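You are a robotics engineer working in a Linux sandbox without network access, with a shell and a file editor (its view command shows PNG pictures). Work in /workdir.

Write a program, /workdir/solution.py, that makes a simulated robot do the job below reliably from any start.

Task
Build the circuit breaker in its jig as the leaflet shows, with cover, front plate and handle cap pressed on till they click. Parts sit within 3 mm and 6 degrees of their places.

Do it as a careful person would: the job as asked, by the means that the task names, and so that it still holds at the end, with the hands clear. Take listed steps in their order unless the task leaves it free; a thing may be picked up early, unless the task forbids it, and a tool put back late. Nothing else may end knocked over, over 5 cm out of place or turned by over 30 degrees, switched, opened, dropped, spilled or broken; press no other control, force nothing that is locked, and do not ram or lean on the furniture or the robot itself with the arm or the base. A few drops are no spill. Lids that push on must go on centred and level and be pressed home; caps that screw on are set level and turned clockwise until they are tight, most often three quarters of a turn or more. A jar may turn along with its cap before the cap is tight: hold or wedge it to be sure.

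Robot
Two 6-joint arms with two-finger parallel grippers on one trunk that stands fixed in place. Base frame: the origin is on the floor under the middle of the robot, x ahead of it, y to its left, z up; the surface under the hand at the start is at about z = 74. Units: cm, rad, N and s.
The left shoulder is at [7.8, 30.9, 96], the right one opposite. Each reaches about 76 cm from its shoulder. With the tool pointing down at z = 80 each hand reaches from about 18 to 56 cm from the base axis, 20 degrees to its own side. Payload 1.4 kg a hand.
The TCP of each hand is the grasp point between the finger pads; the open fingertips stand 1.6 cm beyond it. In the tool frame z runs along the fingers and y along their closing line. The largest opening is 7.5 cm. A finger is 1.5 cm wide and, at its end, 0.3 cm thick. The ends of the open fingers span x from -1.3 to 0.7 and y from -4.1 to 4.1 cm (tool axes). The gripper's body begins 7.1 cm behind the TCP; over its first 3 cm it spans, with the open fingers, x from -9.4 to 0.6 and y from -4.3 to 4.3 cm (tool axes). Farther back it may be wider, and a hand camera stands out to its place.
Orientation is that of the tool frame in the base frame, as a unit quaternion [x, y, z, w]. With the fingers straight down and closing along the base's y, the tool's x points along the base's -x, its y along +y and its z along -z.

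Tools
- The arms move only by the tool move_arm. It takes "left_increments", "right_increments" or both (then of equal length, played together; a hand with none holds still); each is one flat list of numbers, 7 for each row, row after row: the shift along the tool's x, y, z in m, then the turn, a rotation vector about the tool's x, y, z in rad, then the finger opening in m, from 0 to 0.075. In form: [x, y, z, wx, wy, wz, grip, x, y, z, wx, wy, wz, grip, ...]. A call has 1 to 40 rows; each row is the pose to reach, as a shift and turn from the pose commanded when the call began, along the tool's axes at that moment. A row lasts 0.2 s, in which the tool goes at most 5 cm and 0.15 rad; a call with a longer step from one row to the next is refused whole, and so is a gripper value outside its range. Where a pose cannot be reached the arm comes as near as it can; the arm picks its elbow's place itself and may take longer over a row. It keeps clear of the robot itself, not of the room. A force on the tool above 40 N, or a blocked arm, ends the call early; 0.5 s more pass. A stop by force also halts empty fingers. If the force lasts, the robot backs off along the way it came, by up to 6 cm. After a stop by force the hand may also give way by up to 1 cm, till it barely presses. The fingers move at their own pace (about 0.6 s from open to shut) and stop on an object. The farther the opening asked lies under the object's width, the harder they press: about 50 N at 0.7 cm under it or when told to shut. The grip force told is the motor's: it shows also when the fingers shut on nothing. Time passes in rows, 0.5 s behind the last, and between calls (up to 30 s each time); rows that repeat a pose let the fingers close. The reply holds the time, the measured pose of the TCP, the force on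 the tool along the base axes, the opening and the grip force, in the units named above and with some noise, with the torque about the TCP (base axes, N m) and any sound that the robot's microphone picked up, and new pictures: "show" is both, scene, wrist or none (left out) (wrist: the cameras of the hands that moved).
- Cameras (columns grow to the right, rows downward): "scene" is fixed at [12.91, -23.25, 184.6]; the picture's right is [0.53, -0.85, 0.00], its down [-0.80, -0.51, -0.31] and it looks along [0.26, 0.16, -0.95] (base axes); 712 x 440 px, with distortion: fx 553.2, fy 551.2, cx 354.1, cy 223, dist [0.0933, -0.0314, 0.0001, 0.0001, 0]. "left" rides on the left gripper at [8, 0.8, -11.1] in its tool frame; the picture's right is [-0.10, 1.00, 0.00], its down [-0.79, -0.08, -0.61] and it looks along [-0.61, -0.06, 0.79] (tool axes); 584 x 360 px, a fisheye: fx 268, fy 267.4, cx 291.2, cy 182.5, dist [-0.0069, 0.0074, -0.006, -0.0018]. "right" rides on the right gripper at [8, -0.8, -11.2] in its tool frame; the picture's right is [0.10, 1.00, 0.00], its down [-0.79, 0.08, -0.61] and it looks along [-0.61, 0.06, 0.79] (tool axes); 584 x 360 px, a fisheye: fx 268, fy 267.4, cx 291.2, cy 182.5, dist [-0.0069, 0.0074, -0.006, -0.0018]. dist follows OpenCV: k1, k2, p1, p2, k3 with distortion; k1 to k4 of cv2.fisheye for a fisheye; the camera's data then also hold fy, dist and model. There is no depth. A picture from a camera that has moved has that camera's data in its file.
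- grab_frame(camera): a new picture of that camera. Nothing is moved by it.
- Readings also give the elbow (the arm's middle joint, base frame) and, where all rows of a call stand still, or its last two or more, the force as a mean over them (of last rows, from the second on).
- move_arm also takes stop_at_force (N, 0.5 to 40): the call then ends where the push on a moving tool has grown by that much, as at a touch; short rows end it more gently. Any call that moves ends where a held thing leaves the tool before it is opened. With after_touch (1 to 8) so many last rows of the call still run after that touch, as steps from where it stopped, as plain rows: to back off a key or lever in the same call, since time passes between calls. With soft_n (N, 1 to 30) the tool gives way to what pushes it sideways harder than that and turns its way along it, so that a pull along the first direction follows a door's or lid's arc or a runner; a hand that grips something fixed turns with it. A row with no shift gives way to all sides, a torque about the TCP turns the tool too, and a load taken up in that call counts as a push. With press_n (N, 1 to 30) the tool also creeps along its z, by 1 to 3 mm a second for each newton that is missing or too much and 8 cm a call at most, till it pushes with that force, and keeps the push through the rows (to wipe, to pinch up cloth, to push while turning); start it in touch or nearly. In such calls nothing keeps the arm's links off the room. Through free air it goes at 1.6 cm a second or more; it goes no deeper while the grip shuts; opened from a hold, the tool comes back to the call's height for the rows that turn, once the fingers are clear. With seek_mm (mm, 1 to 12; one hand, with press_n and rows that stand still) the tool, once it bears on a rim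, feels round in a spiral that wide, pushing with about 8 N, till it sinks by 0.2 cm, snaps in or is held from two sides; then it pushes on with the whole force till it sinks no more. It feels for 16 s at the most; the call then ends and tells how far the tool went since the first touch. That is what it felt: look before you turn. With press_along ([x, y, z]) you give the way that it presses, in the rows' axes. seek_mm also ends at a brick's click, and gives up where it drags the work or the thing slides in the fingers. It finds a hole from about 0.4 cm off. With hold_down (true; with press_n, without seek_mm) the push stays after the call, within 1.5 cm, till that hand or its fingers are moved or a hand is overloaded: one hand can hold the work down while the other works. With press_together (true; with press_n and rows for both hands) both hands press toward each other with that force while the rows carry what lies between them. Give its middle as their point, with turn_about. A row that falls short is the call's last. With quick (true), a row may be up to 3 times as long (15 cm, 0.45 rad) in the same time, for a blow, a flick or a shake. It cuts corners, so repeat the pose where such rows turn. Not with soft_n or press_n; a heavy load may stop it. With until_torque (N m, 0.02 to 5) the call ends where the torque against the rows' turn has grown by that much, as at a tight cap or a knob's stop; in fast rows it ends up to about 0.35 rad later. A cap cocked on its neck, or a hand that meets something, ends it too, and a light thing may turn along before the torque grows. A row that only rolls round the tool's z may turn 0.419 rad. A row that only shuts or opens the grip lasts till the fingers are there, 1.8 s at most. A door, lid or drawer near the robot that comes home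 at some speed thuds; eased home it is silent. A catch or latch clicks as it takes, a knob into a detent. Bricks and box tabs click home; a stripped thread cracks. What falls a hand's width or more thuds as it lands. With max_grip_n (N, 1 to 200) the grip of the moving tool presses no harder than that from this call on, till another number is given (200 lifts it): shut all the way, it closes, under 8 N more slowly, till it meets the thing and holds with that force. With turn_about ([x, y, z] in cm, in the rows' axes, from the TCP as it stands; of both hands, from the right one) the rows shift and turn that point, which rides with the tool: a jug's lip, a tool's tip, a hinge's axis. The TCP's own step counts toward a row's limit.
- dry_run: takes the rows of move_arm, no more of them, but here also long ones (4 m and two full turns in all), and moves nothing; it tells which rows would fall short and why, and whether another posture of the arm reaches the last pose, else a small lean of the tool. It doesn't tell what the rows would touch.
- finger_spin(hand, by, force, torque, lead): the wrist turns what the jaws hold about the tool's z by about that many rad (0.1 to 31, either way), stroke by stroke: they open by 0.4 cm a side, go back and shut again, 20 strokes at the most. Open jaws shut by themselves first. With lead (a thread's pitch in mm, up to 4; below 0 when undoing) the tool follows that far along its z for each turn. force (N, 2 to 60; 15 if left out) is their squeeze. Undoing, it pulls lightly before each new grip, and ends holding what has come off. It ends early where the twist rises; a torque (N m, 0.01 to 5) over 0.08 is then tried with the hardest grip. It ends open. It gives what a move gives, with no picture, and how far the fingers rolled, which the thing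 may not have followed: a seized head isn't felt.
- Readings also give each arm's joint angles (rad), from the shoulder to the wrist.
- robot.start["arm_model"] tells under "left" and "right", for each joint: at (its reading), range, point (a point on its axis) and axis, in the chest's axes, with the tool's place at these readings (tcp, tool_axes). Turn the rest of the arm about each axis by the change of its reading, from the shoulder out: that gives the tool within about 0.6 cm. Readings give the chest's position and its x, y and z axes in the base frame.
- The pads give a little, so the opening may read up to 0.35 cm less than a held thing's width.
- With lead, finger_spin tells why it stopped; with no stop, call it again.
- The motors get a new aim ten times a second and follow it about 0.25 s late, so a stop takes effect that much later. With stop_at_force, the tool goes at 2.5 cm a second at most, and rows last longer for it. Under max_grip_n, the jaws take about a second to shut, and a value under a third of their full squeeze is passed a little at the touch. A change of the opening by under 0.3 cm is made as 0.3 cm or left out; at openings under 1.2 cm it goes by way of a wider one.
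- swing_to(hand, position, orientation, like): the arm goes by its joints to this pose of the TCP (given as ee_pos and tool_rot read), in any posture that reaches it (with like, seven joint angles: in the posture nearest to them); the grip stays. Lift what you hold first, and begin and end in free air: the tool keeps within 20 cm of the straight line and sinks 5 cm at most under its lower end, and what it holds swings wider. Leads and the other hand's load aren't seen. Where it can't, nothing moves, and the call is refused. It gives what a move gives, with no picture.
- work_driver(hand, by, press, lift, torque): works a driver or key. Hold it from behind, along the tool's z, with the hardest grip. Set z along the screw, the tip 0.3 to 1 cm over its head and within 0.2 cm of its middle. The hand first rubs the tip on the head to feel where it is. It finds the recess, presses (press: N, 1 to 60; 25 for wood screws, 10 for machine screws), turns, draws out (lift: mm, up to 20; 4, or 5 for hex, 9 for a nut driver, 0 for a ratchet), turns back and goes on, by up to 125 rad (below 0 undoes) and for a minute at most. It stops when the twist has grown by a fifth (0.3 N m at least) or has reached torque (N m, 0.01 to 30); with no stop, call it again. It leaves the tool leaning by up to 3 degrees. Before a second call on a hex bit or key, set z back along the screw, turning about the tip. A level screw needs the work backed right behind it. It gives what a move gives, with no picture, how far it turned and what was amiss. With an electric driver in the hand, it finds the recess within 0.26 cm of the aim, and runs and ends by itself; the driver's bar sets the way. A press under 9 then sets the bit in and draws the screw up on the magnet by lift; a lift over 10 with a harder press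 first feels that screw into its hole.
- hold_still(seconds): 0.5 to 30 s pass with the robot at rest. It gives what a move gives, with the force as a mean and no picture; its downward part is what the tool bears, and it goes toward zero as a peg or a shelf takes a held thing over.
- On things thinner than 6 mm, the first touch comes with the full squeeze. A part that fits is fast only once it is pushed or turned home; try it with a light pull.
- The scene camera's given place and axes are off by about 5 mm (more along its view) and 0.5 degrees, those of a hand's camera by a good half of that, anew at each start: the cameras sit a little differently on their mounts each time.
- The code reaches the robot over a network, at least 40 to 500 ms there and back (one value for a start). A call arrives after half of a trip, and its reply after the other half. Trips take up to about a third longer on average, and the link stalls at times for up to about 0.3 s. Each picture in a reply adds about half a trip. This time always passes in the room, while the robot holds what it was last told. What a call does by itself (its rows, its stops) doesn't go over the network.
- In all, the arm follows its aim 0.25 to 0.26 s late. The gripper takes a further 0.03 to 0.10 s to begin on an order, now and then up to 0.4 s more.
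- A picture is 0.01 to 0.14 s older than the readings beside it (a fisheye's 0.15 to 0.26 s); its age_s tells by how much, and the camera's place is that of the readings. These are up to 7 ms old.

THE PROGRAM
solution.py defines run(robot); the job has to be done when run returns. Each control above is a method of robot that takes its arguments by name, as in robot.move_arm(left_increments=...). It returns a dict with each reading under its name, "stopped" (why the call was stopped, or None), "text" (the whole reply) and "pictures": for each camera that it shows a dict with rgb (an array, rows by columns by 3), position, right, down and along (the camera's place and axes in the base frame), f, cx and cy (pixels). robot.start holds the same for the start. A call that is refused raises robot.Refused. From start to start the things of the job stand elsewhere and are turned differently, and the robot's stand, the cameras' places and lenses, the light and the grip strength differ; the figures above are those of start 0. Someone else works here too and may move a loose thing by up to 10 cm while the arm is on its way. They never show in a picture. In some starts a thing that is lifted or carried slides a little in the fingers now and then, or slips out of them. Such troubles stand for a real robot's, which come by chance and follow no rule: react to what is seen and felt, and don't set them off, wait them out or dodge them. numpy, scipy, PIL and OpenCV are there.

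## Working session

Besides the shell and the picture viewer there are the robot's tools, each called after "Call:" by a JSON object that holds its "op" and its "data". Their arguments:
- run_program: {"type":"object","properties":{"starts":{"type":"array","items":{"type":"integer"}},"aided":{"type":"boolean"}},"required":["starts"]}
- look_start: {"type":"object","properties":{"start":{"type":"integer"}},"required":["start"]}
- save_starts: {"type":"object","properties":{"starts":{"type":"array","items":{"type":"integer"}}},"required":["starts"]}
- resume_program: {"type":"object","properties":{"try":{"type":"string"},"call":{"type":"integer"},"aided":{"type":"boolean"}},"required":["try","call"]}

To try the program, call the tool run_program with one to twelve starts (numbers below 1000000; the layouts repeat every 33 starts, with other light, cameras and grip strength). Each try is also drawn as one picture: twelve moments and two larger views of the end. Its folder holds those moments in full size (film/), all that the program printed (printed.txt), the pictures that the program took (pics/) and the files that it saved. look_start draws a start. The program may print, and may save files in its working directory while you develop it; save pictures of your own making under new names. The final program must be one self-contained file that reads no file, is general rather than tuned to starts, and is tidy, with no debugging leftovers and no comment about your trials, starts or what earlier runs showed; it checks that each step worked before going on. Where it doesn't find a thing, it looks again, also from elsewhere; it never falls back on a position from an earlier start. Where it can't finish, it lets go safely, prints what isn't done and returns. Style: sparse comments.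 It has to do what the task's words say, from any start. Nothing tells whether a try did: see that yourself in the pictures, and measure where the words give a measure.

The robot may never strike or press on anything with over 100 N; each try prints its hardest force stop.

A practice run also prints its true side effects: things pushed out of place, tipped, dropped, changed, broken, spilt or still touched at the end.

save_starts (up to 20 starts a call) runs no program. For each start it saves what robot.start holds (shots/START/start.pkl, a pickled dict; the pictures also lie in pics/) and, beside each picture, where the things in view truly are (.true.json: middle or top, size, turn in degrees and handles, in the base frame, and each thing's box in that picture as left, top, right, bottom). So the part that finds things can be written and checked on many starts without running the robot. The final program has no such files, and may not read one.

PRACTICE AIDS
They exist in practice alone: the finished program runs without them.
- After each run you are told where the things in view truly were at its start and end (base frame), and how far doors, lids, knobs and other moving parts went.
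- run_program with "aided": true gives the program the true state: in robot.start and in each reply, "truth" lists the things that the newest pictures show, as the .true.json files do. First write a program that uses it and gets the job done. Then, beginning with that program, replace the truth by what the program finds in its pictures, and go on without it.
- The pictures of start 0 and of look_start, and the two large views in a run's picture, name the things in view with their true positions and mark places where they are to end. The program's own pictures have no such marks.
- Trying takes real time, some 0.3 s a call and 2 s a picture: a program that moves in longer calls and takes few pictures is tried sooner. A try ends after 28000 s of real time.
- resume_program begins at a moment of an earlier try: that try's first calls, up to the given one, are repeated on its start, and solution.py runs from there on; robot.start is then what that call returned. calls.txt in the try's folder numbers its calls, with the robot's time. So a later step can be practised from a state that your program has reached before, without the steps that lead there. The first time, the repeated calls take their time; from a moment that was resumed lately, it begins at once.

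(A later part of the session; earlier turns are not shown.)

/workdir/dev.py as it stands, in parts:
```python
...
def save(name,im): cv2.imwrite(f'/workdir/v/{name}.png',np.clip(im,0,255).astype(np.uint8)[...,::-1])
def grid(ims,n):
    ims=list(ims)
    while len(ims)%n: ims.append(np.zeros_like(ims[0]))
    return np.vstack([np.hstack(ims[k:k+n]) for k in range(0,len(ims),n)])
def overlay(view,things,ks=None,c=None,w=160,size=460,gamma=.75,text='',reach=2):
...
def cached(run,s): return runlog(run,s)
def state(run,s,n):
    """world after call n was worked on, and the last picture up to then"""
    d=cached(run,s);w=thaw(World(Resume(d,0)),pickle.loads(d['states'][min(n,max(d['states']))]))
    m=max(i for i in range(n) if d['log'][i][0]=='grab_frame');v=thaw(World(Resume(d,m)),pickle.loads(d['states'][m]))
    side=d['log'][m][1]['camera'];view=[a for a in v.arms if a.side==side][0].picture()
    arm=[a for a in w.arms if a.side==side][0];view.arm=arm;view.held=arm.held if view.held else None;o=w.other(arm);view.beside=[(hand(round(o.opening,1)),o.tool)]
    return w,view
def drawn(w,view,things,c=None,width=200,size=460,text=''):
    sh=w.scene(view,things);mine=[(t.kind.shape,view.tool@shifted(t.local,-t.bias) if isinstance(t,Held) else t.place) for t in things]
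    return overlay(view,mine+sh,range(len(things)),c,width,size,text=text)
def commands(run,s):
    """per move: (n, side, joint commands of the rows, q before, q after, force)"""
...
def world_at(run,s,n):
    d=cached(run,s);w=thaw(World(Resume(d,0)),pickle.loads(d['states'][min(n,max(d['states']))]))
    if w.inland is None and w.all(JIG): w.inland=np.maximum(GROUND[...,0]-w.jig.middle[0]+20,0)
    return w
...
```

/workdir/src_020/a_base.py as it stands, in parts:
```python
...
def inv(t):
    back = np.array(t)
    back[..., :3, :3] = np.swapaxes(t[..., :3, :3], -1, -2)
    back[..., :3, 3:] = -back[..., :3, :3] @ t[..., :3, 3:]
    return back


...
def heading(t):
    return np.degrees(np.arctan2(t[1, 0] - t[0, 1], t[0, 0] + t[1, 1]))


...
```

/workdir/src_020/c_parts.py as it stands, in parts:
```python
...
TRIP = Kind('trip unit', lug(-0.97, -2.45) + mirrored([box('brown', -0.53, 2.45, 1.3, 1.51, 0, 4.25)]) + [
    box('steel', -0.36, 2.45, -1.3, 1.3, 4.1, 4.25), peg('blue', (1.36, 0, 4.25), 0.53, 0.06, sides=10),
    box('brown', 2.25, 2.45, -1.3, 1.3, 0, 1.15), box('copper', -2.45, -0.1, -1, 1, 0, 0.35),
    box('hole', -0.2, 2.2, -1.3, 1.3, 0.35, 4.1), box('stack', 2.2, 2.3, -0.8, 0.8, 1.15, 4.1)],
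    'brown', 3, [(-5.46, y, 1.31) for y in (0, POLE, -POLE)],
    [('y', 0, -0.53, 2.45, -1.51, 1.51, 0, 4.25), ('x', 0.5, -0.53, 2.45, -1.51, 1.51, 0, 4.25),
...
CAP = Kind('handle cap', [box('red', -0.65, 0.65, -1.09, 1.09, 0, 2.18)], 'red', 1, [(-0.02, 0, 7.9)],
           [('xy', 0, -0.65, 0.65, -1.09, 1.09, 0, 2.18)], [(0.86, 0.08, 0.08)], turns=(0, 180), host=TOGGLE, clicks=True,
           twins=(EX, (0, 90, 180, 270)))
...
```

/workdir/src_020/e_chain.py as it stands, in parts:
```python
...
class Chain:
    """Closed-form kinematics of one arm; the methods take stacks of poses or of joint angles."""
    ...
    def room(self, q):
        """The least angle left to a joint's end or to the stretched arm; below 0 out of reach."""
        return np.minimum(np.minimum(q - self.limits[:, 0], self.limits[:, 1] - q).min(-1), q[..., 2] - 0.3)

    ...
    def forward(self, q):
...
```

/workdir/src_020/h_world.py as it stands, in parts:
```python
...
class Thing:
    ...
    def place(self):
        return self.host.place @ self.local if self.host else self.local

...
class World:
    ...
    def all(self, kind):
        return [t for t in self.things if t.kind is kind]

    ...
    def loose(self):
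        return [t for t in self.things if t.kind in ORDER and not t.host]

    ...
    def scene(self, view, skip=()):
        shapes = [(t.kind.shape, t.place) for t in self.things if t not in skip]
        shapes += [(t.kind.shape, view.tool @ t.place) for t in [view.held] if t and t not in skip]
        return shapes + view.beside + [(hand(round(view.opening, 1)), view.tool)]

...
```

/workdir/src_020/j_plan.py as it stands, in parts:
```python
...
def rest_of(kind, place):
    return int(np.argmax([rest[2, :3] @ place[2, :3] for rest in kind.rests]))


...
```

View /workdir/v/a.png

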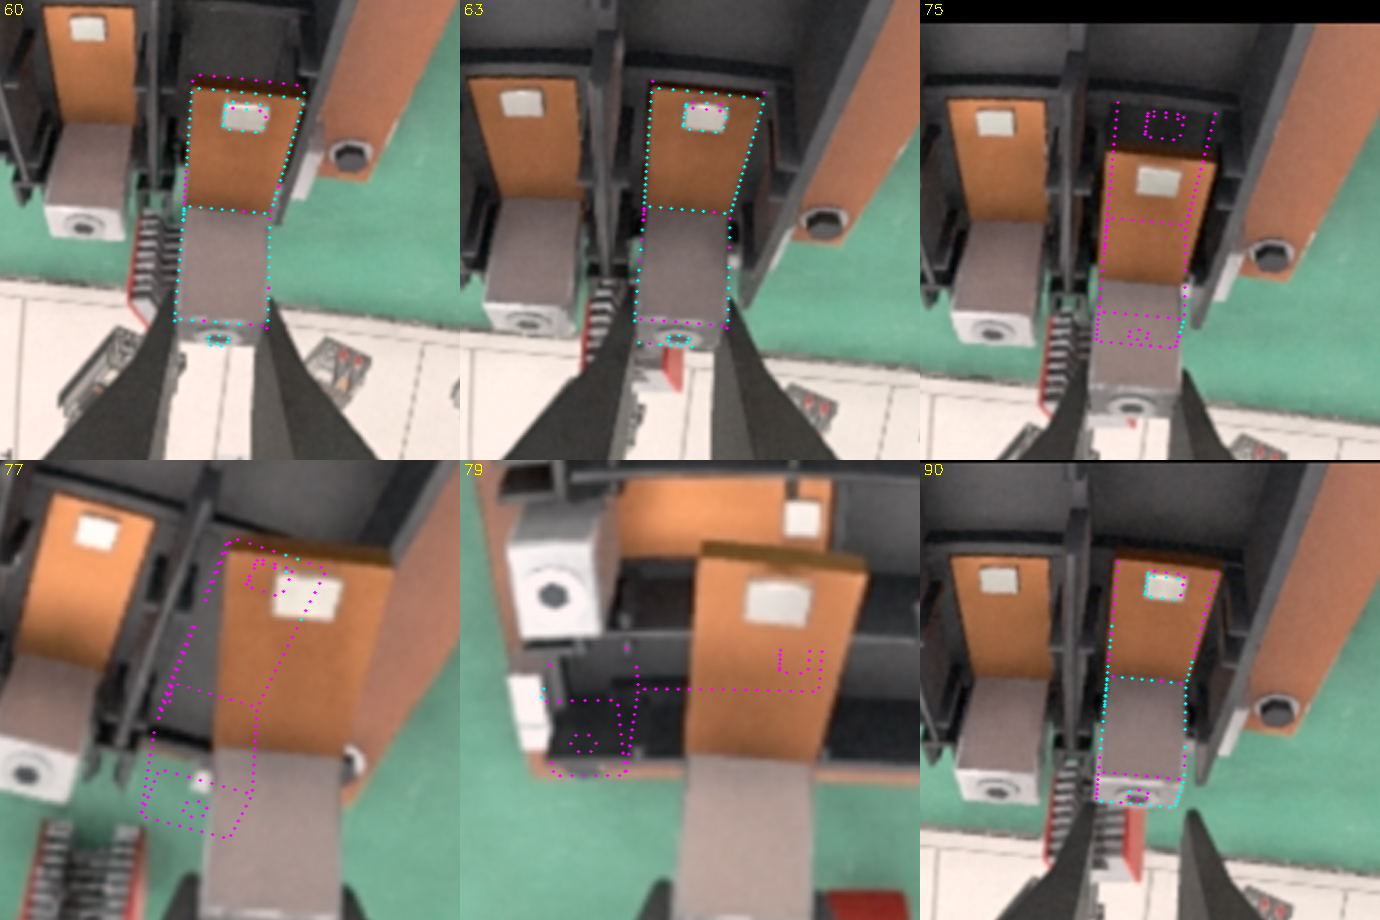

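```bash
cd /workdir && awk '$1>=222 && $1<=260' runs/020_start14/say.txt | cut -c1-140; echo; awk '$1>=292 && $1<=318' runs/020_start16/say.txt | cut -c1-140; echo;  awk '$1>=298 && $1<=314' runs/020_start22/say.txt | cut -c1-140;  ./py <<'E'
import dev;dev.LOUD=False
ims=[]
for s,ns in ((14,(232,236,242)),(16,(300,304,307)),(22,(308,310,312))):
  for n in ns:
    w,v=state(20,s,n+1);v.beside=[];w2=world_at(20,s,ns[-1]+(1 if s==22 else -1))
    t=[t for t in w2.loose() if t.kind is TRIP]
    if not t: t=[t for t in w.loose() if t.kind is TRIP]
    print(s,n,[(x.middle,rest_of(TRIP,x.place),heading(x.place@inv(TRIP.rests[rest_of(TRIP,x.place)]))) for x in t])
    ims.append(overlay(v,[(TRIP.shape,t[0].place)]+w.scene(v,w.things),[0],None,130,400,text='%d:%d'%(s,n)))
save('a',grid(ims,3))
for r in TRIP.rests: print(r[2])
E
```

```text
222    jig 0.79 806 [-0.01  0.01  0.03] [-0.16  0.25  0.11]
222    sits 0.90 [ 0.01  0.08 -0.  ] [ 0.82 -0.75 -0.2 ] by size -0.25
222    jig 0.80 806 [-0.01  0.02  0.02] [-0.16  0.25  0.11]
222 MARK trip unit 0
222 trip unit [-5.46 -3.4   1.31] trip [ 55. -41.] Rx0/0=2.7
224    rehearsed [-0.19  0.07 -0.45]
225    sight 1.06+0.77 [ 0.02 -0.33 -0.24] -0.7
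226    at [-0.02  0.25 -0.73] [-0.55  0.04 -0.  ] [-0.2 -0.8  0.8]
227    at [ 0.02  0.05 -0.29] [-0.48 -0.05  0.07] [ 0.2 -0.5  1.2]
228    grip 2.93 of 2.98
229    held 0.75 [-0.11  0.04  0.06] [ 0.07  0.03 -0.16] bias -0.10
230    HEARD None stopped in row 5 (right hand): the held thing left the tool; the commanded pose is now the measured one
230 TROUBLE the trip unit slipped out of the fingers
236    still there? shunt release [ 49.51 -52.78  75.09] 1.69
236    looked again; missing []
236 MARK trip unit 1
236 trip unit [-5.46 -3.4   1.31] trip [ 53. -44.] Rx30/46>[ 46. -39.]=6.0
239    rehearsed [-0.14 -0.11 -0.45]
240    sight 0.81+0.70 [ 0.14 -0.26  0.05] 0.5
241    at [-1.35  1.63 -1.35] [-2.16 -0.77  1.33] [ 3.2 -1.9  4.4]
242    at [-0.18  0.96 -0.22] [-2.18 -0.69  1.51] [ 1.  -0.6  0.8]
243    at [-0.06  0.51 -0.39] [-0.66 -0.25  0.56] [-2.   1.4  2.2]
244    at [0.14 0.83 0.1 ] [-1.09 -0.37  0.85] [ 1.3 -0.4  0.5]
244 TROUBLE the fingers do not get down round the trip unit
250    still there? shunt release [ 49.52 -52.82  75.09] 1.53
250    still there? trip unit [ 53.53 -44.7   75.51] 1.48
250    looked again; missing []
250 MARK trip unit 2
250 trip unit [-5.46 -3.4   1.31] trip [ 53. -44.] Rx40/36>[ 46. -39.]=5.7
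252    rehearsed [-1.05  0.15 -0.18]
253    rehearsed [-0.94 -0.01  0.01]
254    sight 0.67+0.68 [ 0.13  0.38 -0.23] 0.9
255    at [ 0.09  0.89 -0.33] [-0.6   0.01  0.34] [0.  1.  1.1]
256    at [-0.03  0.53 -0.6 ] [ 0.09  0.22 -0.19] [-1.1  0.3  1.4]
257    at [-0.14  0.48 -0.48] [ 0.48 -0.1  -0.14] [ 0.8 -1.4  1.6]
258    at [-0.12  0.35 -0.47] [ 0.65  0.24 -0.24] [1.  0.2 2. ]
258 TROUBLE the fingers do not get down round the trip unit

293    rehearsed [ 0.04 -0.21 -0.12]
294    sight 0.51+0.74 [ 0.09  0.07 -0.22] -1.1
295    at [0.05 0.02 0.12] [ 0.11 -0.08  0.19] [1.3 0.5 0.6]
296    grip 1.94 of 2.00
297    held 0.64 [-0.53  0.05  0.08] [-0.04  0.08  0.19] bias 0.08
298    HEARD None stopped in row 7 (right hand): the held thing left the tool; the commanded pose is now the measured one
298 TROUBLE the trip unit slipped out of the fingers
304    still there? cover [ 39.34 -31.38  76.56] 1.80
304    looked again; missing []
304 MARK trip unit 1
304 trip unit [-5.46 -3.4   1.31] trip [ 61. -35.] Rx40/40>[ 55. -43.]=24.1
306    rehearsed [ 0.06 -0.06  0.21]
307    sight 0.52+0.45 [ 0.02 -0.12 -0.03] -2.0
307 TROUBLE the trip unit is not where it was
313    still there? trip unit [ 60.97 -34.97  75.51] 1.30
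313    looked again; missing []
313 MARK trip unit 2
313 trip unit [-5.46 -3.4   1.31] trip [ 61. -35.] Rx40/40>[32. -3.]=10.0
315    rehearsed [ 0.05 -0.12  0.07]
316    sight 0.52+0.43 [-0.03  0.03 -0.03] -1.1
316 TROUBLE the trip unit is not where it was

299    jig 0.74 1122 [-0.06 -0.02  0.04] [0.26 0.16 0.04]
299    sits 0.87 [-0.06  0.04 -0.  ] [-0.    1.45 -0.62] by size -0.09
299    jig 0.74 1133 [-0.06 -0.01  0.01] [0.3  0.17 0.04]
299 MARK trip unit 0
299 trip unit [-5.46 -3.4   1.31] trip [ 65. -13.] Ry50/50>[ 53. -32.]=5.8
301    rehearsed [0.09 0.03 0.55]
302    sight 0.45+0.67 [ 0.05  0.07 -0.09] -0.9
303    at [0.03 0.07 0.08] [ 0.07 -0.14  0.15] [-2.3 -0.1  0.7]
304    grip 2.90 of 3.02
305    held 0.68 [-17.31   2.12  20.37] [ 0.05 -0.44 -0.07] bias 20.61
306    HEARD None stopped in row 20 (right hand): the held thing left the tool; the commanded pose is now the measured one
306 TROUBLE the trip unit slipped out of the fingers
312    looked again; missing []
312 MARK trip unit 1
312 TROUBLE it cannot be taken hold of where it lies
314    still there? trip unit [ 60.76 -59.32  75.51] 1.39
314    looked again; missing []
314 MARK trip unit 2
314 TROUBLE it cannot be taken hold of where it lies
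14 232 [(array([ 53.53, -44.7 ,  75.51]), 5, np.float64(170.87011337704362))]
14 236 [(array([ 53.53, -44.7 ,  75.51]), 5, np.float64(170.87011337704362))]
14 242 [(array([ 53.53, -44.7 ,  75.51]), 5, np.float64(170.87011337704362))]
16 300 [(array([ 60.97, -34.97,  75.51]), 4, np.float64(112.23546389619543))]
16 304 [(array([ 60.97, -34.97,  75.51]), 4, np.float64(112.23546389619543))]
16 307 [(array([ 60.97, -34.97,  75.51]), 4, np.float64(112.23546389619543))]
22 308 [(array([ 60.76, -59.32,  75.51]), 4, np.float64(15.210728834212194))]
22 310 [(array([ 60.76, -59.32,  75.51]), 4, np.float64(15.210728834212194))]
22 312 [(array([ 60.76, -59.32,  75.51]), 4, np.float64(15.210728834212194))]
[0. 0. 1. 0.]
[ 1.    0.   -0.01  2.47]
[ 0.48  0.   -0.88  3.98]
[-0.04  0.   -1.    4.27]
[0.   1.   0.   1.51]
[ 0.   -1.    0.    1.51]
[-1.    0.    0.    2.45]
```

View /workdir/v/a.png

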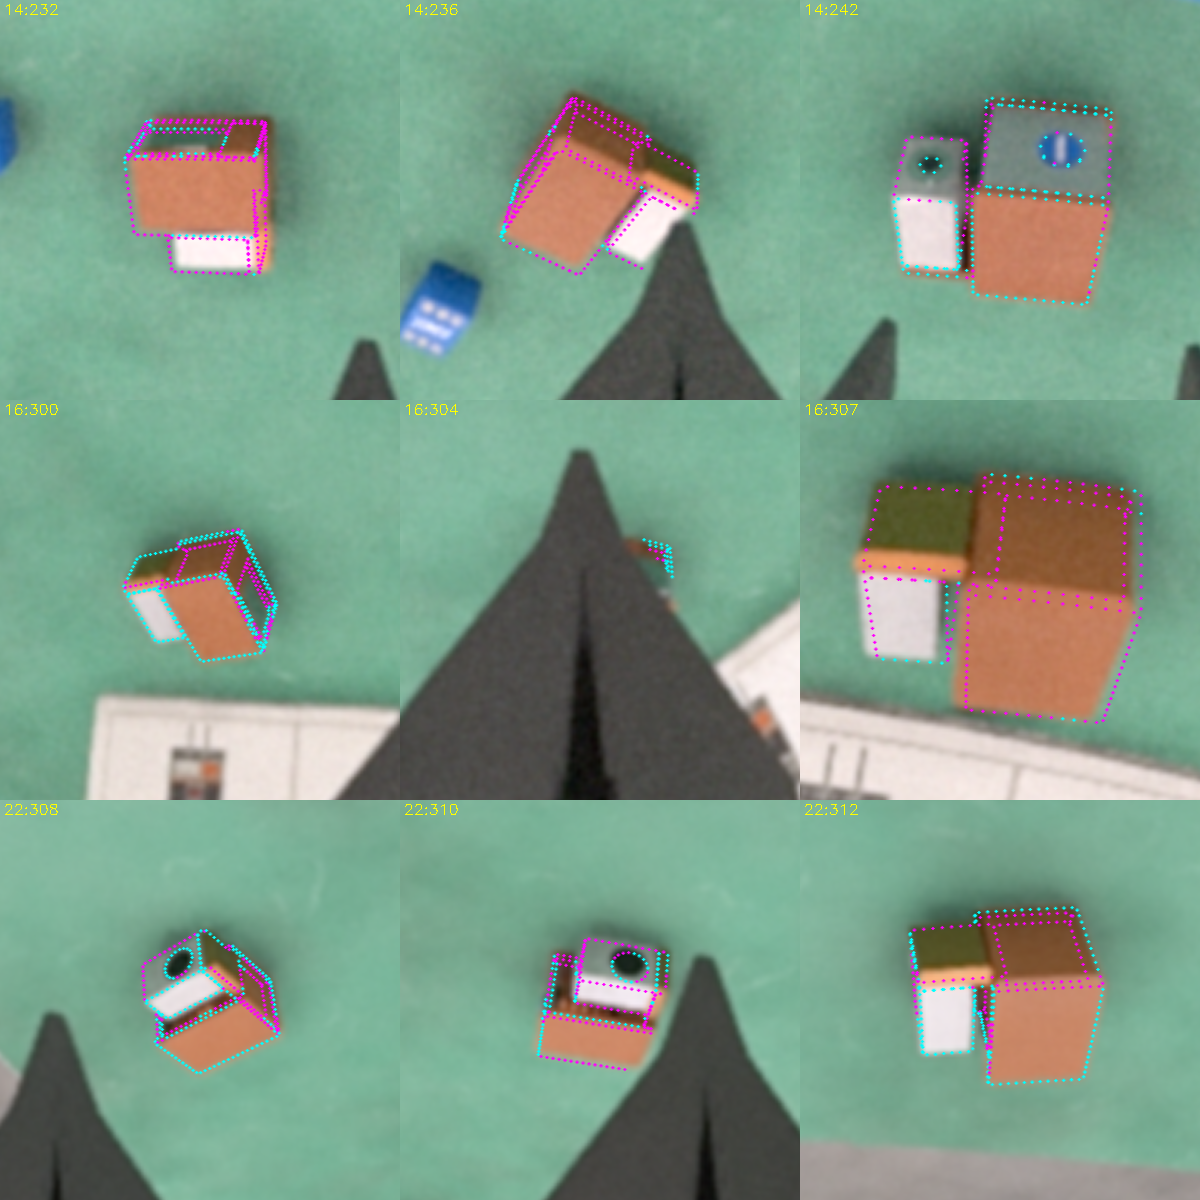

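```bash
cd /workdir && cat >> dev.py <<'E'
def raw(run,s,a,b):
    d=cached(run,s)
    for n,h,Q,q0,q,f in commands(run,s):
        if a<=n<=b:
            r=d['log'][n-1][2];C=Chain(d['start'],h);t=r['text']
            print(n,h[0],len(Q)-1,'q',q,'room %.2f'%C.room(Q).min(),'miss',(C.forward(q)-C.forward(Q[-1]))[:3,3],'F',f,r[h+'_opening'],r['stopped'] or '',t[t.find('out of reach')-30:][:150] if 'out of reach' in t else '',r.get('heard') or '')
E
./py <<'E'
import dev;dev.LOUD=False
raw(20,14,229,258)
print(Chain(cached(20,14)['start'],'right').limits.T)
E
awk '$1>=385 && $1<=432' runs/020_start18/say.txt | cut -c1-140
```

```text
230 r 32 q [-0.27 -0.6   0.57  1.55  0.04  1.37] room 0.22 miss [ 18.99 -22.01  -0.73] F [-0.8 -0.6 -0.4] 0.0 stopped in row 5 (right hand): the held thing left the tool; the commanded pose is now the measured one  
231 r 16 q [-0.16 -0.87  0.9   1.32  0.05  0.02] room 0.23 miss [-0.05 -0.05 -0.54] F [ 1.3  0.  -1. ] 0.0   
233 r 12 q [-0.19 -0.74  0.8   1.37 -0.11 -1.06] room 0.40 miss [0.14 0.11 0.37] F [2.5 0.1 1. ] 0.0   
235 r 20 q [-0.15 -0.68  0.7   1.42  0.2   1.07] room 0.35 miss [ 0.07 -0.11  0.4 ] F [-0.4 -0.6 -0.5] 0.0   
237 r 25 q [-0.45 -0.38  0.27  1.71 -0.45 -1.92] room -0.02 miss [ 1.55 -0.57  0.4 ] F [-5.2  3.1 -1. ] 5.14   
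238 r 2 q [-0.46 -0.41  0.38  1.71 -0.46 -1.92] room -0.06 miss [ 1.22 -0.14 -1.25] F [ 4.7 -1.7 -1.4] 5.14   
239 r 13 q [-0.46 -0.41  0.39  1.71 -0.46 -1.93] room -0.06 miss [ 1.87 -0.44  1.29] F [-1.6  1.8 -0.4] 5.14  9, -41.59, 106.59]
right hand out of reach, approached as far as the arm can: row 3 (row 3: joint 4 at its end (1 is at the shoulder); short by 0.7 cm 
241 r 16 q [-0.43 -0.43  0.62  1.55 -0.46 -1.9 ] room 0.07 miss [-1.42  0.73  2.05] F [ 3.2 -1.9  4.4] 5.14   
242 r 16 q [-0.44 -0.36  0.53  1.56 -0.46 -1.9 ] room 0.09 miss [-1.55  0.71  1.31] F [ 1.  -0.6  0.8] 5.14   
243 r 17 q [-0.44 -0.38  0.57  1.52 -0.46 -1.91] room 0.12 miss [-1.12  0.58  1.59] F [-2.   1.4  2.2] 5.14   
244 r 17 q [-0.44 -0.38  0.59  1.51 -0.46 -1.9 ] room 0.14 miss [-1.45  0.66  1.27] F [ 1.3 -0.4  0.5] 5.14   
245 r 20 q [-0.27 -0.79  0.76  1.41  0.04  0.01] room 0.14 miss [-1.07  0.37  0.19] F [ 4.2 -1.3  1. ] 5.14   
247 r 12 q [-0.3  -0.66  0.67  1.47 -0.11 -1.05] room 0.40 miss [-1.27  0.61  1.01] F [-4.5  2.1 -1. ] 5.14   
249 r 20 q [-0.26 -0.59  0.55  1.53  0.19  1.07] room 0.29 miss [-1.29  0.56  0.94] F [-7.2  0.9 -0.9] 5.14   
251 r 25 q [-0.54 -0.5   0.57  1.69 -0.62 -1.88] room 0.14 miss [-1.36  0.56  0.96] F [-1.4  0.3  0.3] 5.14   
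252 r 13 q [-0.54 -0.49  0.63  1.62 -0.62 -1.88] room 0.12 miss [-1.58  0.75  1.14] F [ 0.8 -0.5  0. ] 5.14   
253 r 14 q [-0.54 -0.5   0.64  1.61 -0.62 -1.88] room 0.16 miss [-1.47  0.69  1.17] F [1.3 0.1 1.5] 5.14   
255 r 17 q [-0.5  -0.47  0.8   1.39 -0.63 -1.86] room 0.17 miss [-1.62  0.72  1.35] F [0.  1.  1.1] 5.14   
256 r 18 q [-0.5  -0.47  0.79  1.39 -0.63 -1.86] room 0.18 miss [-1.29  0.52  1.78] F [-1.1  0.3  1.4] 5.14   
257 r 18 q [-0.5  -0.48  0.81  1.37 -0.64 -1.85] room 0.19 miss [-1.2   0.51  1.91] F [ 0.8 -1.4  1.6] 5.14   
258 r 18 q [-0.5  -0.48  0.81  1.37 -0.63 -1.85] room 0.19 miss [-1.06  0.42  1.9 ] F [1.  0.2 2. ] 5.14   
[[-2.58 -3.11 -0.21 -1.3  -1.54 -2.06]
 [ 3.02  0.49  2.81  1.78  1.54  2.06]]
385    peck [-0.01  0.12  0.13] [ 0.29 -0.11  0.15] -0.90 [2.5 1.7 7.2] False
385    aim [-0. -0.] through 0.98 drop 0.11
385    end [ 0.06 -0.02  0.11]
389    jig 0.75 572 [-0.04 -0.04  0.04] [ 0.2  -0.03  0.08]
389    host 0.90 469 [0.03 0.02 0.  ] [-0.    0.    0.07]
389    sits 0.74 [-0.    0.07 -0.  ] [ 1.21 -0.09 -0.4 ] by size 0.11
389 MARK front plate 0
389 front plate [0.  0.  6.4] fron [ 30. -38.] Rx10/10=1.7
391    rehearsed [-0.07 -0.01 -0.07]
392    sight 1.05+0.76 [-0.04 -0.1   0.03] -0.4
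393    at [-0.01  0.04  0.  ] [-0.16 -0.02 -0.2 ] [0.4 0.3 2.2]
394    grip 5.33 of 5.40
395    held 0.70 [-0.02  0.   -0.05] [ 0.06 -0.05  0.17] bias 0.06
397    rehearsed [0.12 0.   0.06]
398    jig 0.80 430 [ 0.05 -0.11 -0.01] [ 0.18  0.01 -0.13]
398    host 0.93 491 [0.04 0.01 0.  ] [-0.    0.    0.01]
398    still 0.71 of 0.71
399    peck [-0.05  0.05  0.13] [0.36 0.1  0.01] 0.05 [0.7 0.3 0.7] False
400    peck [-0.06  0.06 -0.07] [0.36 0.1  0.01] -0.50 [-0.6  0.2  2.8] False
401    peck [-0.02  0.07 -0.08] [0.44 0.02 0.01] -0.90 [-1.   0.1  4.6] False
401    aim [-0. -0.] through 0.97 drop 0.00
402    HEARD snap None
402    pressed 20 [-0.7  0.1 20.5] True
403    end [ 0.04 -0.   -0.12]
407    jig 0.73 380 [-0.02  0.04  0.03] [-0.16 -0.08  0.01]
407    host 0.86 520 [ 0.06 -0.02  0.  ] [ 0.   -0.   -0.03]
407    sits 0.81 [-0.02 -0.01  0.  ] [ 0.23 -0.16  0.06] by size -0.00
407 MARK handle cap 0
410    sight 1.16+0.79 [-0.72  0.29  0.45] 0.2
410    examine handle cap [0.  0.  2.5 0. ]
410 handle cap [-0.02  0.    7.9 ] hand [37.  9.] Ly45/31>[33. 13.]=3.9
412    rehearsed [ 0.23 -0.12  0.19]
413    sight 1.11+0.69 [-0.62  0.06  0.62] -0.9
414    at [-0.61  0.18 -0.47] [-0.28 -0.33 -0.12] [-3.6  6.7 13. ]
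415    at [-0.52  0.09 -0.5 ] [-0.16 -0.32 -0.5 ] [-9.3  9.4 20. ]
415 TROUBLE the fingers do not get down round the handle cap
421    still there? handle cap [36.64  7.45 74.65] 2.12
421    looked again; missing []
421 MARK handle cap 1
423    sight 1.17+0.77 [-0.56  0.22  0.44] 0.5
423    examine handle cap [0.  2.5 0.  0. ]
423 handle cap [-0.02  0.    7.9 ] hand [37.  9.] Ly40/36>[33. 13.]=3.9
425    rehearsed [ 0.05 -0.05 -0.45]
426    sight 1.11+0.84 [-0.59  0.14  0.58] -0.7
427    at [-0.41  0.04 -0.47] [-0.3  -0.63  0.24] [-3.4  4.1 11.3]
428    at [-0.47  0.02 -0.39] [-0.05 -0.42 -0.18] [-4.2  6.8 15.1]
429    at [-0.37  0.14 -0.46] [ 0.07 -0.47 -0.05] [-7.7  8.7 21.7]
430    at [-0.39  0.17 -0.43] [-0.14 -0.8  -0.17] [-8.3 10.9 23.8]
430 TROUBLE the fingers do not get down round the handle cap
```

```bash
cd /workdir && for f in runs/019_*/say.txt runs/020_*/say.txt; do awk -v f=$f '/MARK/{k=$3 $4} /sight| at |grip|held/ && k=="handlecap"{print substr(f,6,11), $0}' $f | head -9 | cut -c1-120; done; ./py <<'E'
import dev;dev.LOUD=False
ims=[]
for n in (410,413,426):
    w,v=state(20,18,n+1);v.beside=[]
    ims.append(drawn(w,v,w.all(CAP),None,130,400,text=str(n)))
save('a',grid(ims,3))
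for a in w.arms: print(a.errors*100)
raw(20,18,411,415)
E
```

```text
019_start28 520    sight 1.11+0.73 [ 0.13 -0.09  0.03] -0.3
019_start28 523    sight 1.09+0.91 [0.09 0.19 0.34] 0.3
019_start28 524    at [ 0.03  0.13 -0.02] [-0.33 -0.19  0.07] [ 0.9 -0.2  0.7]
019_start28 525    grip 1.33 of 1.30
019_start28 526    held 0.60 [-0.04 -0.01 -0.13] [ 0.    0.14 -0.01] bias 0.18
019_start28 537    sight 0.96+0.91 [ 0.14 -0.02  0.33] -0.1
019_start28 538    at [ 0.07 -0.05  0.08] [ 0.15 -0.04 -0.01] [-0.3  0.   1.3]
019_start28 539    grip 1.33 of 1.30
019_start28 540    held 0.84 [ 0.08  0.01 -0.23] [-0.    0.15 -0.02] bias 0.41
019_start4/ 383    sight 1.17+0.79 [ 0.38 -0.04 -0.14] -0.7
019_start4/ 385    sight 1.30+0.81 [ 0.07 -0.25  0.1 ] 0.2
019_start4/ 387    sight 1.38+0.97 [-0.    0.33 -0.05] 0.2
019_start4/ 390    sight 1.21+1.00 [-0.11 -0.16 -0.  ] -0.8
019_start4/ 391    at [ 0.1  -0.07 -0.08] [-0.05  0.    0.1 ] [-0.3  0.1  1. ]
019_start4/ 392    grip 2.12 of 2.18
019_start4/ 393    held 0.76 [-0.11  0.02 -0.01] [-0.01 -0.    0.  ] bias -0.01
019_start4/ 403    sight 1.22+1.00 [-0.1   0.05 -0.05] -0.7
019_start4/ 404    at [ 0.03  0.   -0.  ] [ 0.09  0.03 -0.3 ] [ 0.3 -0.3  1.4]
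020_start18 410    sight 1.16+0.79 [-0.72  0.29  0.45] 0.2
020_start18 413    sight 1.11+0.69 [-0.62  0.06  0.62] -0.9
020_start18 414    at [-0.61  0.18 -0.47] [-0.28 -0.33 -0.12] [-3.6  6.7 13. ]
020_start18 415    at [-0.52  0.09 -0.5 ] [-0.16 -0.32 -0.5 ] [-9.3  9.4 20. ]
020_start18 423    sight 1.17+0.77 [-0.56  0.22  0.44] 0.5
020_start18 426    sight 1.11+0.84 [-0.59  0.14  0.58] -0.7
020_start18 427    at [-0.41  0.04 -0.47] [-0.3  -0.63  0.24] [-3.4  4.1 11.3]
020_start18 428    at [-0.47  0.02 -0.39] [-0.05 -0.42 -0.18] [-4.2  6.8 15.1]
020_start18 429    at [-0.37  0.14 -0.46] [ 0.07 -0.47 -0.05] [-7.7  8.7 21.7]
020_start19 356    sight 1.22+0.86 [-0.   -0.14 -0.02] -1.4
020_start19 358    sight 1.19+0.93 [-0.11  0.04  0.06] 0.6
020_start19 360    sight 1.19+0.83 [0.33 0.21 0.22] 1.1
020_start19 363    sight 1.15+1.00 [-0.27 -0.02  0.05] -0.2
020_start19 364    at [ 0.04 -0.08  0.03] [ 0.32 -0.17  0.04] [ 1.5 -0.3  0.3]
020_start19 365    grip 2.11 of 2.18
020_start19 366    held 0.80 [ 0.08  0.03 -0.05] [-0.01 -0.02  0.07] bias 0.06
020_start19 376    sight 0.93+0.80 [-0.11 -0.21  0.03] -0.3
020_start19 377    at [-0.    0.05  0.05] [ 0.09  0.22 -0.12] [-0.1 -0.2  1. ]
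020_start3/ 371    sight 1.08+0.77 [ 0.05 -0.29  0.03] 0.9
020_start3/ 374    sight 1.14+0.93 [-0.23  0.13  0.24] -0.0
020_start3/ 375    at [0.07 0.02 0.03] [0.17 0.11 0.01] [-0.9  0.2  1.3]
020_start3/ 376    grip 2.11 of 2.18
020_start3/ 377    held 0.37 [-0.04  0.   -0.01] [ 0.   -0.01 -0.  ] bias -0.01
020_start3/ 387    sight 0.88+0.80 [ 0.04 -0.05  0.1 ] 0.5
020_start3/ 395    sight 1.22+0.91 [-0.28 -0.07  0.36] 0.1
020_start3/ 397    sight 1.18+0.80 [-0.12  0.05  0.21] 0.3
020_start3/ 400    sight 0.98+0.81 [-0.06 -0.2   0.34] -0.3
[ -0.63  -4.31   7.27 -13.68   0.79  -8.99  -1.74  -0.46  -1.57   0.63 -13.84  28.04 156.87   0.24   0.75  -0.03   0.25  -9.15  -1.61  -0.08   0.23   0.19]
[ -1.44   0.3    0.76  -3.74  -2.21  -0.59  -0.14  -1.19  -3.51  -3.12  13.83 -28.01  61.66  -0.61  -0.76  -0.06   0.22   0.65  -4.03   0.29  -0.12  -0.02]
411 l 9 q [-0.42 -1.29  2.17  0.09  0.43  0.59] room 0.64 miss [-0.09  0.02 -0.38] F [ 2.4 -1.1 -0.6] 4.4   
412 l 9 q [-0.43 -1.21  2.18  0.01  0.43  0.59] room 0.62 miss [0.13 0.   0.47] F [0.4 0.7 1.1] 4.4   
414 l 15 q [-0.49 -1.    2.11 -0.16  0.4   0.53] room 0.62 miss [0.27 0.02 1.25] F [-3.6  6.7 13. ] 4.4   
415 l 14 q [-0.49 -1.    2.11 -0.16  0.4   0.53] room 0.70 miss [0.29 0.05 1.76] F [-9.3  9.4 20. ] 4.38   
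```

View /workdir/v/a.png

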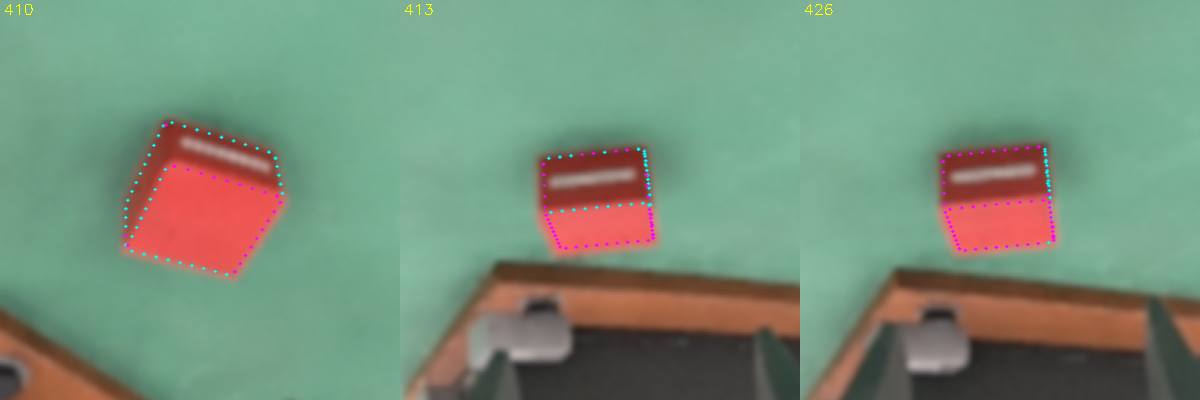

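```bash
cd /workdir && awk '$1>=34' runs/020_start32/say.txt | grep -v "rehearsed\|still there\|  jig " | cut -c1-120 | awk '!/peck/ || NR<75' | head -135
```

```text
34 MARK fixed contact 0
34 fixed contact [5.16 0.   1.31] fixe [40. -3.] Rx0/0>[41. -3.]=9.5
38    sight 0.99+0.86 [-0.2  -0.28  0.3 ] 0.6
39    at [-0.01  0.1   0.06] [ 0.03  0.08 -0.27] [-0.4  0.2  1.5]
40    grip 1.43 of 1.48
41    held 0.87 [-0.21 -0.05 -0.14] [-0.01 -0.2   0.17] bias 0.21
44    still 0.81 of 0.81
45    down [-0.11 -0.13 -0.17] [-0.3  0.2  3.2]
48 MARK fixed contact 0
48 fixed contact [5.16 0.   1.31] fixe [41. -3.] Ry45/45d0.2=8.0
51    sight 0.88+0.85 [-0.22  0.03  0.7 ] 0.1
52    at [ 0.02 -0.03 -0.07] [ 0.12  0.16 -0.02] [0.1 0.  0.6]
53    grip 1.89 of 2.00
54    held 0.78 [-0.08  0.11 -0.31] [-0.12 -0.15 -0.19] bias 1.06
57    still 0.69 of 0.69
57 TROUBLE the fixed contact sits badly in the fingers
57 MARK fixed contact 1
60    still 0.65 of 0.65
61    down [ 0.02 -0.15  0.12] [-3.7 -0.8  5.7]
64 fixed contact [5.16 0.   1.31] fixe [42. -3.] Ry40/40d0.2=8.4
67    sight 0.64+0.89 [-1.02  0.33  0.53] 0.2
68    at [ 0.07  0.12 -0.01] [-0.03 -0.3   0.2 ] [-0.6 -0.4  1.5]
69    grip 1.92 of 2.00
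70    held 0.84 [-0.08  0.05 -0.21] [-0.12 -0.28 -1.33] bias 0.66
73    still 0.70 of 0.70
73 TROUBLE the fixed contact sits badly in the fingers
73 MARK fixed contact 2
76    still 0.70 of 0.70
77    down [0.02 0.03 0.11] [-1.4 -0.6  4.8]
80 fixed contact [5.16 0.   1.31] fixe [41. -3.] Ry45/45d0.2=8.6
83    sight 0.74+0.90 [-0.5   0.33  0.46] 0.3
84    at [-0.05 -0.07  0.02] [-0.16 -0.22  0.11] [-0.8 -0.2  1.1]
85    grip 1.92 of 2.00
86    held 0.78 [-0.15  0.06 -0.11] [-0.09 -0.13 -0.49] bias 0.71
89    still 0.66 of 0.66
90    peck [-0.04 -0.04  1.36] [-0.06  0.49 -0.29] 1.41 [-0.4  0.   1. ] False
91    peck [0.1  0.06 0.45] [ 0.04  0.13 -0.25] 0.08 [-0.9 -0.3  1.7] False
91    aim [-0. -0.] through 0.39 drop 0.38
92    still 0.55 of 0.55
93    peck [0.   0.04 1.51] [ 0.02  0.25 -0.07] 1.41 [0.2 1.  0.9] False
94    peck [0.17 0.04 0.42] [ 0.17 -0.1  -0.14] 0.08 [-0.7  0.6  2.1] False
94    aim [ 0.04 -0.  ] through 0.25 drop 0.38
95    peck [0.02 0.01 1.49] [-0.07  0.46  0.14] 1.41 [-0.4 -0.2  0.5] False
96    peck [0.16 0.02 0.45] [ 0.07 -0.    0.07] 0.08 [0.8 0.8 1.7] False
96    aim [ 0.04 -0.  ] through 0.26 drop 0.38
97    peck [ 0.01 -0.01  1.4 ] [-0.13  0.36 -0.01] 1.41 [0.5 0.4 1.3] False
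98    peck [ 0.09 -0.    0.44] [ 0.02 -0.1  -0.08] 0.08 [-1.   0.8  1.5] False
98    aim [ 0.04 -0.  ] through 0.41 drop 0.38
99    still 0.55 of 0.55
100    peck [-0.02 -0.18  1.33] [-0.19  0.5   0.  ] 1.41 [ 0.  -0.5  1. ] False
101    peck [ 0.16 -0.07  0.44] [ 0.06  0.25 -0.01] 0.08 [-0.4 -0.5  0.8] False
101    aim [ 0.04 -0.  ] through 0.23 drop 0.38
102    peck [-0.22 -0.05  1.3 ] [-0.27  0.61  0.21] 1.41 [-1.5 -0.8  0.7] False
103    peck [-0.21 -0.05  0.39] [-0.38  0.87  0.18] 0.08 [-2.8 -1.6  2.5] False
103    aim [ 0.04 -0.  ] through 0.16 drop 0.38
104    peck [0.06 0.01 1.52] [-0.03  0.36 -0.06] 1.41 [1.1 0.7 2.1] False
105    peck [0.14 0.07 0.42] [ 0.07  0.   -0.02] 0.08 [-0.3  1.4  1. ] False
105    aim [ 0.04 -0.  ] through 0.26 drop 0.38
106    still 0.52 of 0.52
107    peck [0.02 0.06 1.39] [ 0.    0.61 -0.01] 1.41 [-0.5  0.8  0.7] False
108    peck [0.18 0.08 0.41] [ 0.25 -0.   -0.04] 0.08 [-0.9  0.9  1.7] False
108    aim [ 0.04 -0.  ] through 0.22 drop 0.38
109    peck [-0.17 -0.09  1.42] [-0.2   0.71  0.15] 1.41 [-1.4  0.   0.8] False
110    peck [-0.14 -0.07  0.41] [-0.3   0.87  0.11] 0.08 [-3.9 -0.5  2. ] False
110    aim [ 0.04 -0.  ] through 0.21 drop 0.38
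111    peck [-0.01  0.05  1.42] [0.01 0.46 0.24] 1.41 [-3.4 -1.4  0.4] False
112    peck [0.17 0.07 0.41] [0.16 0.1  0.17] 0.08 [-0.2  1.4  1. ] False
112    aim [ 0.04 -0.  ] through 0.25 drop 0.38
113    still 0.52 of 0.52
114    peck [ 0.09 -0.06  1.47] [-0.24  0.45  0.02] 1.41 [0.  0.1 0.2] False
115    peck [ 0.11 -0.05  0.44] [-0.19  0.23  0.17] 0.08 [ 0.3 -0.1  2.5] False
115    aim [ 0.04 -0.  ] through 0.31 drop 0.38
116    peck [ 0.07 -0.01  1.56] [-0.03  0.44  0.11] 1.41 [0.7 0.5 0.6] False
117    peck [0.18 0.07 0.43] [0.17 0.08 0.2 ] 0.08 [-0.1  0.2  2.3] False
117    aim [ 0.04 -0.  ] through 0.23 drop 0.38
119    aim [ 0.04 -0.  ] through 0.31 drop 0.38
120    still 0.49 of 0.49
122    aim [ 0.04 -0.  ] through 0.26 drop 0.38
124    aim [ 0.04 -0.  ] through 0.18 drop 0.38
126    aim [ 0.04 -0.  ] through 0.37 drop 0.38
127    still 0.50 of 0.50
129    aim [ 0.08 -0.  ] through 0.33 drop 0.38
131    aim [ 0.08 -0.  ] through 0.28 drop 0.38
133    aim [ 0.08 -0.  ] through 0.20 drop 0.38
134    still 0.55 of 0.55
136    aim [ 0.08 -0.  ] through 0.18 drop 0.38
138    aim [ 0.08 -0.  ] through 0.21 drop 0.38
140    aim [ 0.08 -0.  ] through 0.37 drop 0.38
141    still 0.52 of 0.52
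143    aim [ 0.08 -0.  ] through 0.14 drop 0.38
145    aim [ 0.08 -0.  ] through 0.22 drop 0.38
145 TROUBLE the fixed contact does not go in
145 MARK fixed contact 3
148    still 0.67 of 0.67
149    down [ 0.11 -0.02  0.  ] [-2.2 -1.9  2.9]
152 fixed contact [5.16 0.   1.31] fixe [49. 12.] Ry45/45d0.2=9.2
155    sight 0.72+0.79 [-0.72 -0.13  0.42] -0.4
156    at [-0.1  -0.07  0.05] [ 0.08 -0.25  0.33] [0.5 0.4 0.9]
157    grip 1.92 of 2.00
158    held 0.79 [-0.03  0.05 -0.16] [-0.08 -0.08  0.04] bias 0.47
162    still 0.63 of 0.63
164    aim [-0. -0.] through 0.08 drop 0.30
165    still 0.47 of 0.47
167    aim [ 0.04 -0.  ] through 0.12 drop 0.30
168    aim [0.08 0.04] through 0.00 drop 0.30
170    aim [ 0.08 -0.  ] through 0.03 drop 0.30
171    still 0.53 of 0.53
173    aim [0.12 0.04] through 0.08 drop 0.30
175    aim [0.12 0.04] through 0.02 drop 0.30
177    aim [0.12 0.04] through 0.04 drop 0.30
178    still 0.49 of 0.49
180    aim [0.12 0.04] through 0.06 drop 0.30
182    aim [0.12 0.04] through 0.05 drop 0.30
183    HEARD None stopped in row 15 (right hand): the held thing left the tool; the commanded pose is now the measured o
183 TROUBLE the fixed contact slipped out of the fingers
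188    looked again; missing ['fixed contact']
188 MARK fixed contact 4
188 fixed contact [5.16 0.   1.31] fixe [44. 16.] Ly0/0>[44. 11.]=10.4
191    sight 0.66+0.65 [-0.32 -0.24  0.36] 0.2
192    at [ 0.11 -0.16  0.08] [0.4  0.02 0.08] [ 0.  -0.2  0.8]
193    grip 1.92 of 2.00
194    held 0.94 [ 0.08  0.01 -0.09] [-0.   -0.1  -0.26] bias 0.14
197    still 0.92 of 0.92
198    down [-0.13 -0.11  0.09] [-0.1  0.8  4.8]
201 MARK fixed contact 4
201 fixed contact [5.16 0.   1.31] fixe [44. 11.] Ry40/40d0.2=8.9
205    sight -1.19+0.13 [ 0.33  3.4  -0.  ] 9.6
205 TROUBLE the fixed contact is not where it was
212    looked again; missing ['fixed contact']
212 MARK fixed contact 5
212 fixed contact [5.16 0.   1.31] fixe [44. 18.] Ry45/45d0.2=9.8
216    sight 0.96+0.90 [-0.18 -0.11  0.39] 0.4
217    at [ 0.07 -0.02  0.06] [-0.11 -0.12  0.14] [-0.3 -0.6  0.8]
218    grip 1.92 of 2.00
219    held 0.81 [-0.08  0.06 -0.1 ] [-0.05 -0.14  0.25] bias 0.51
```

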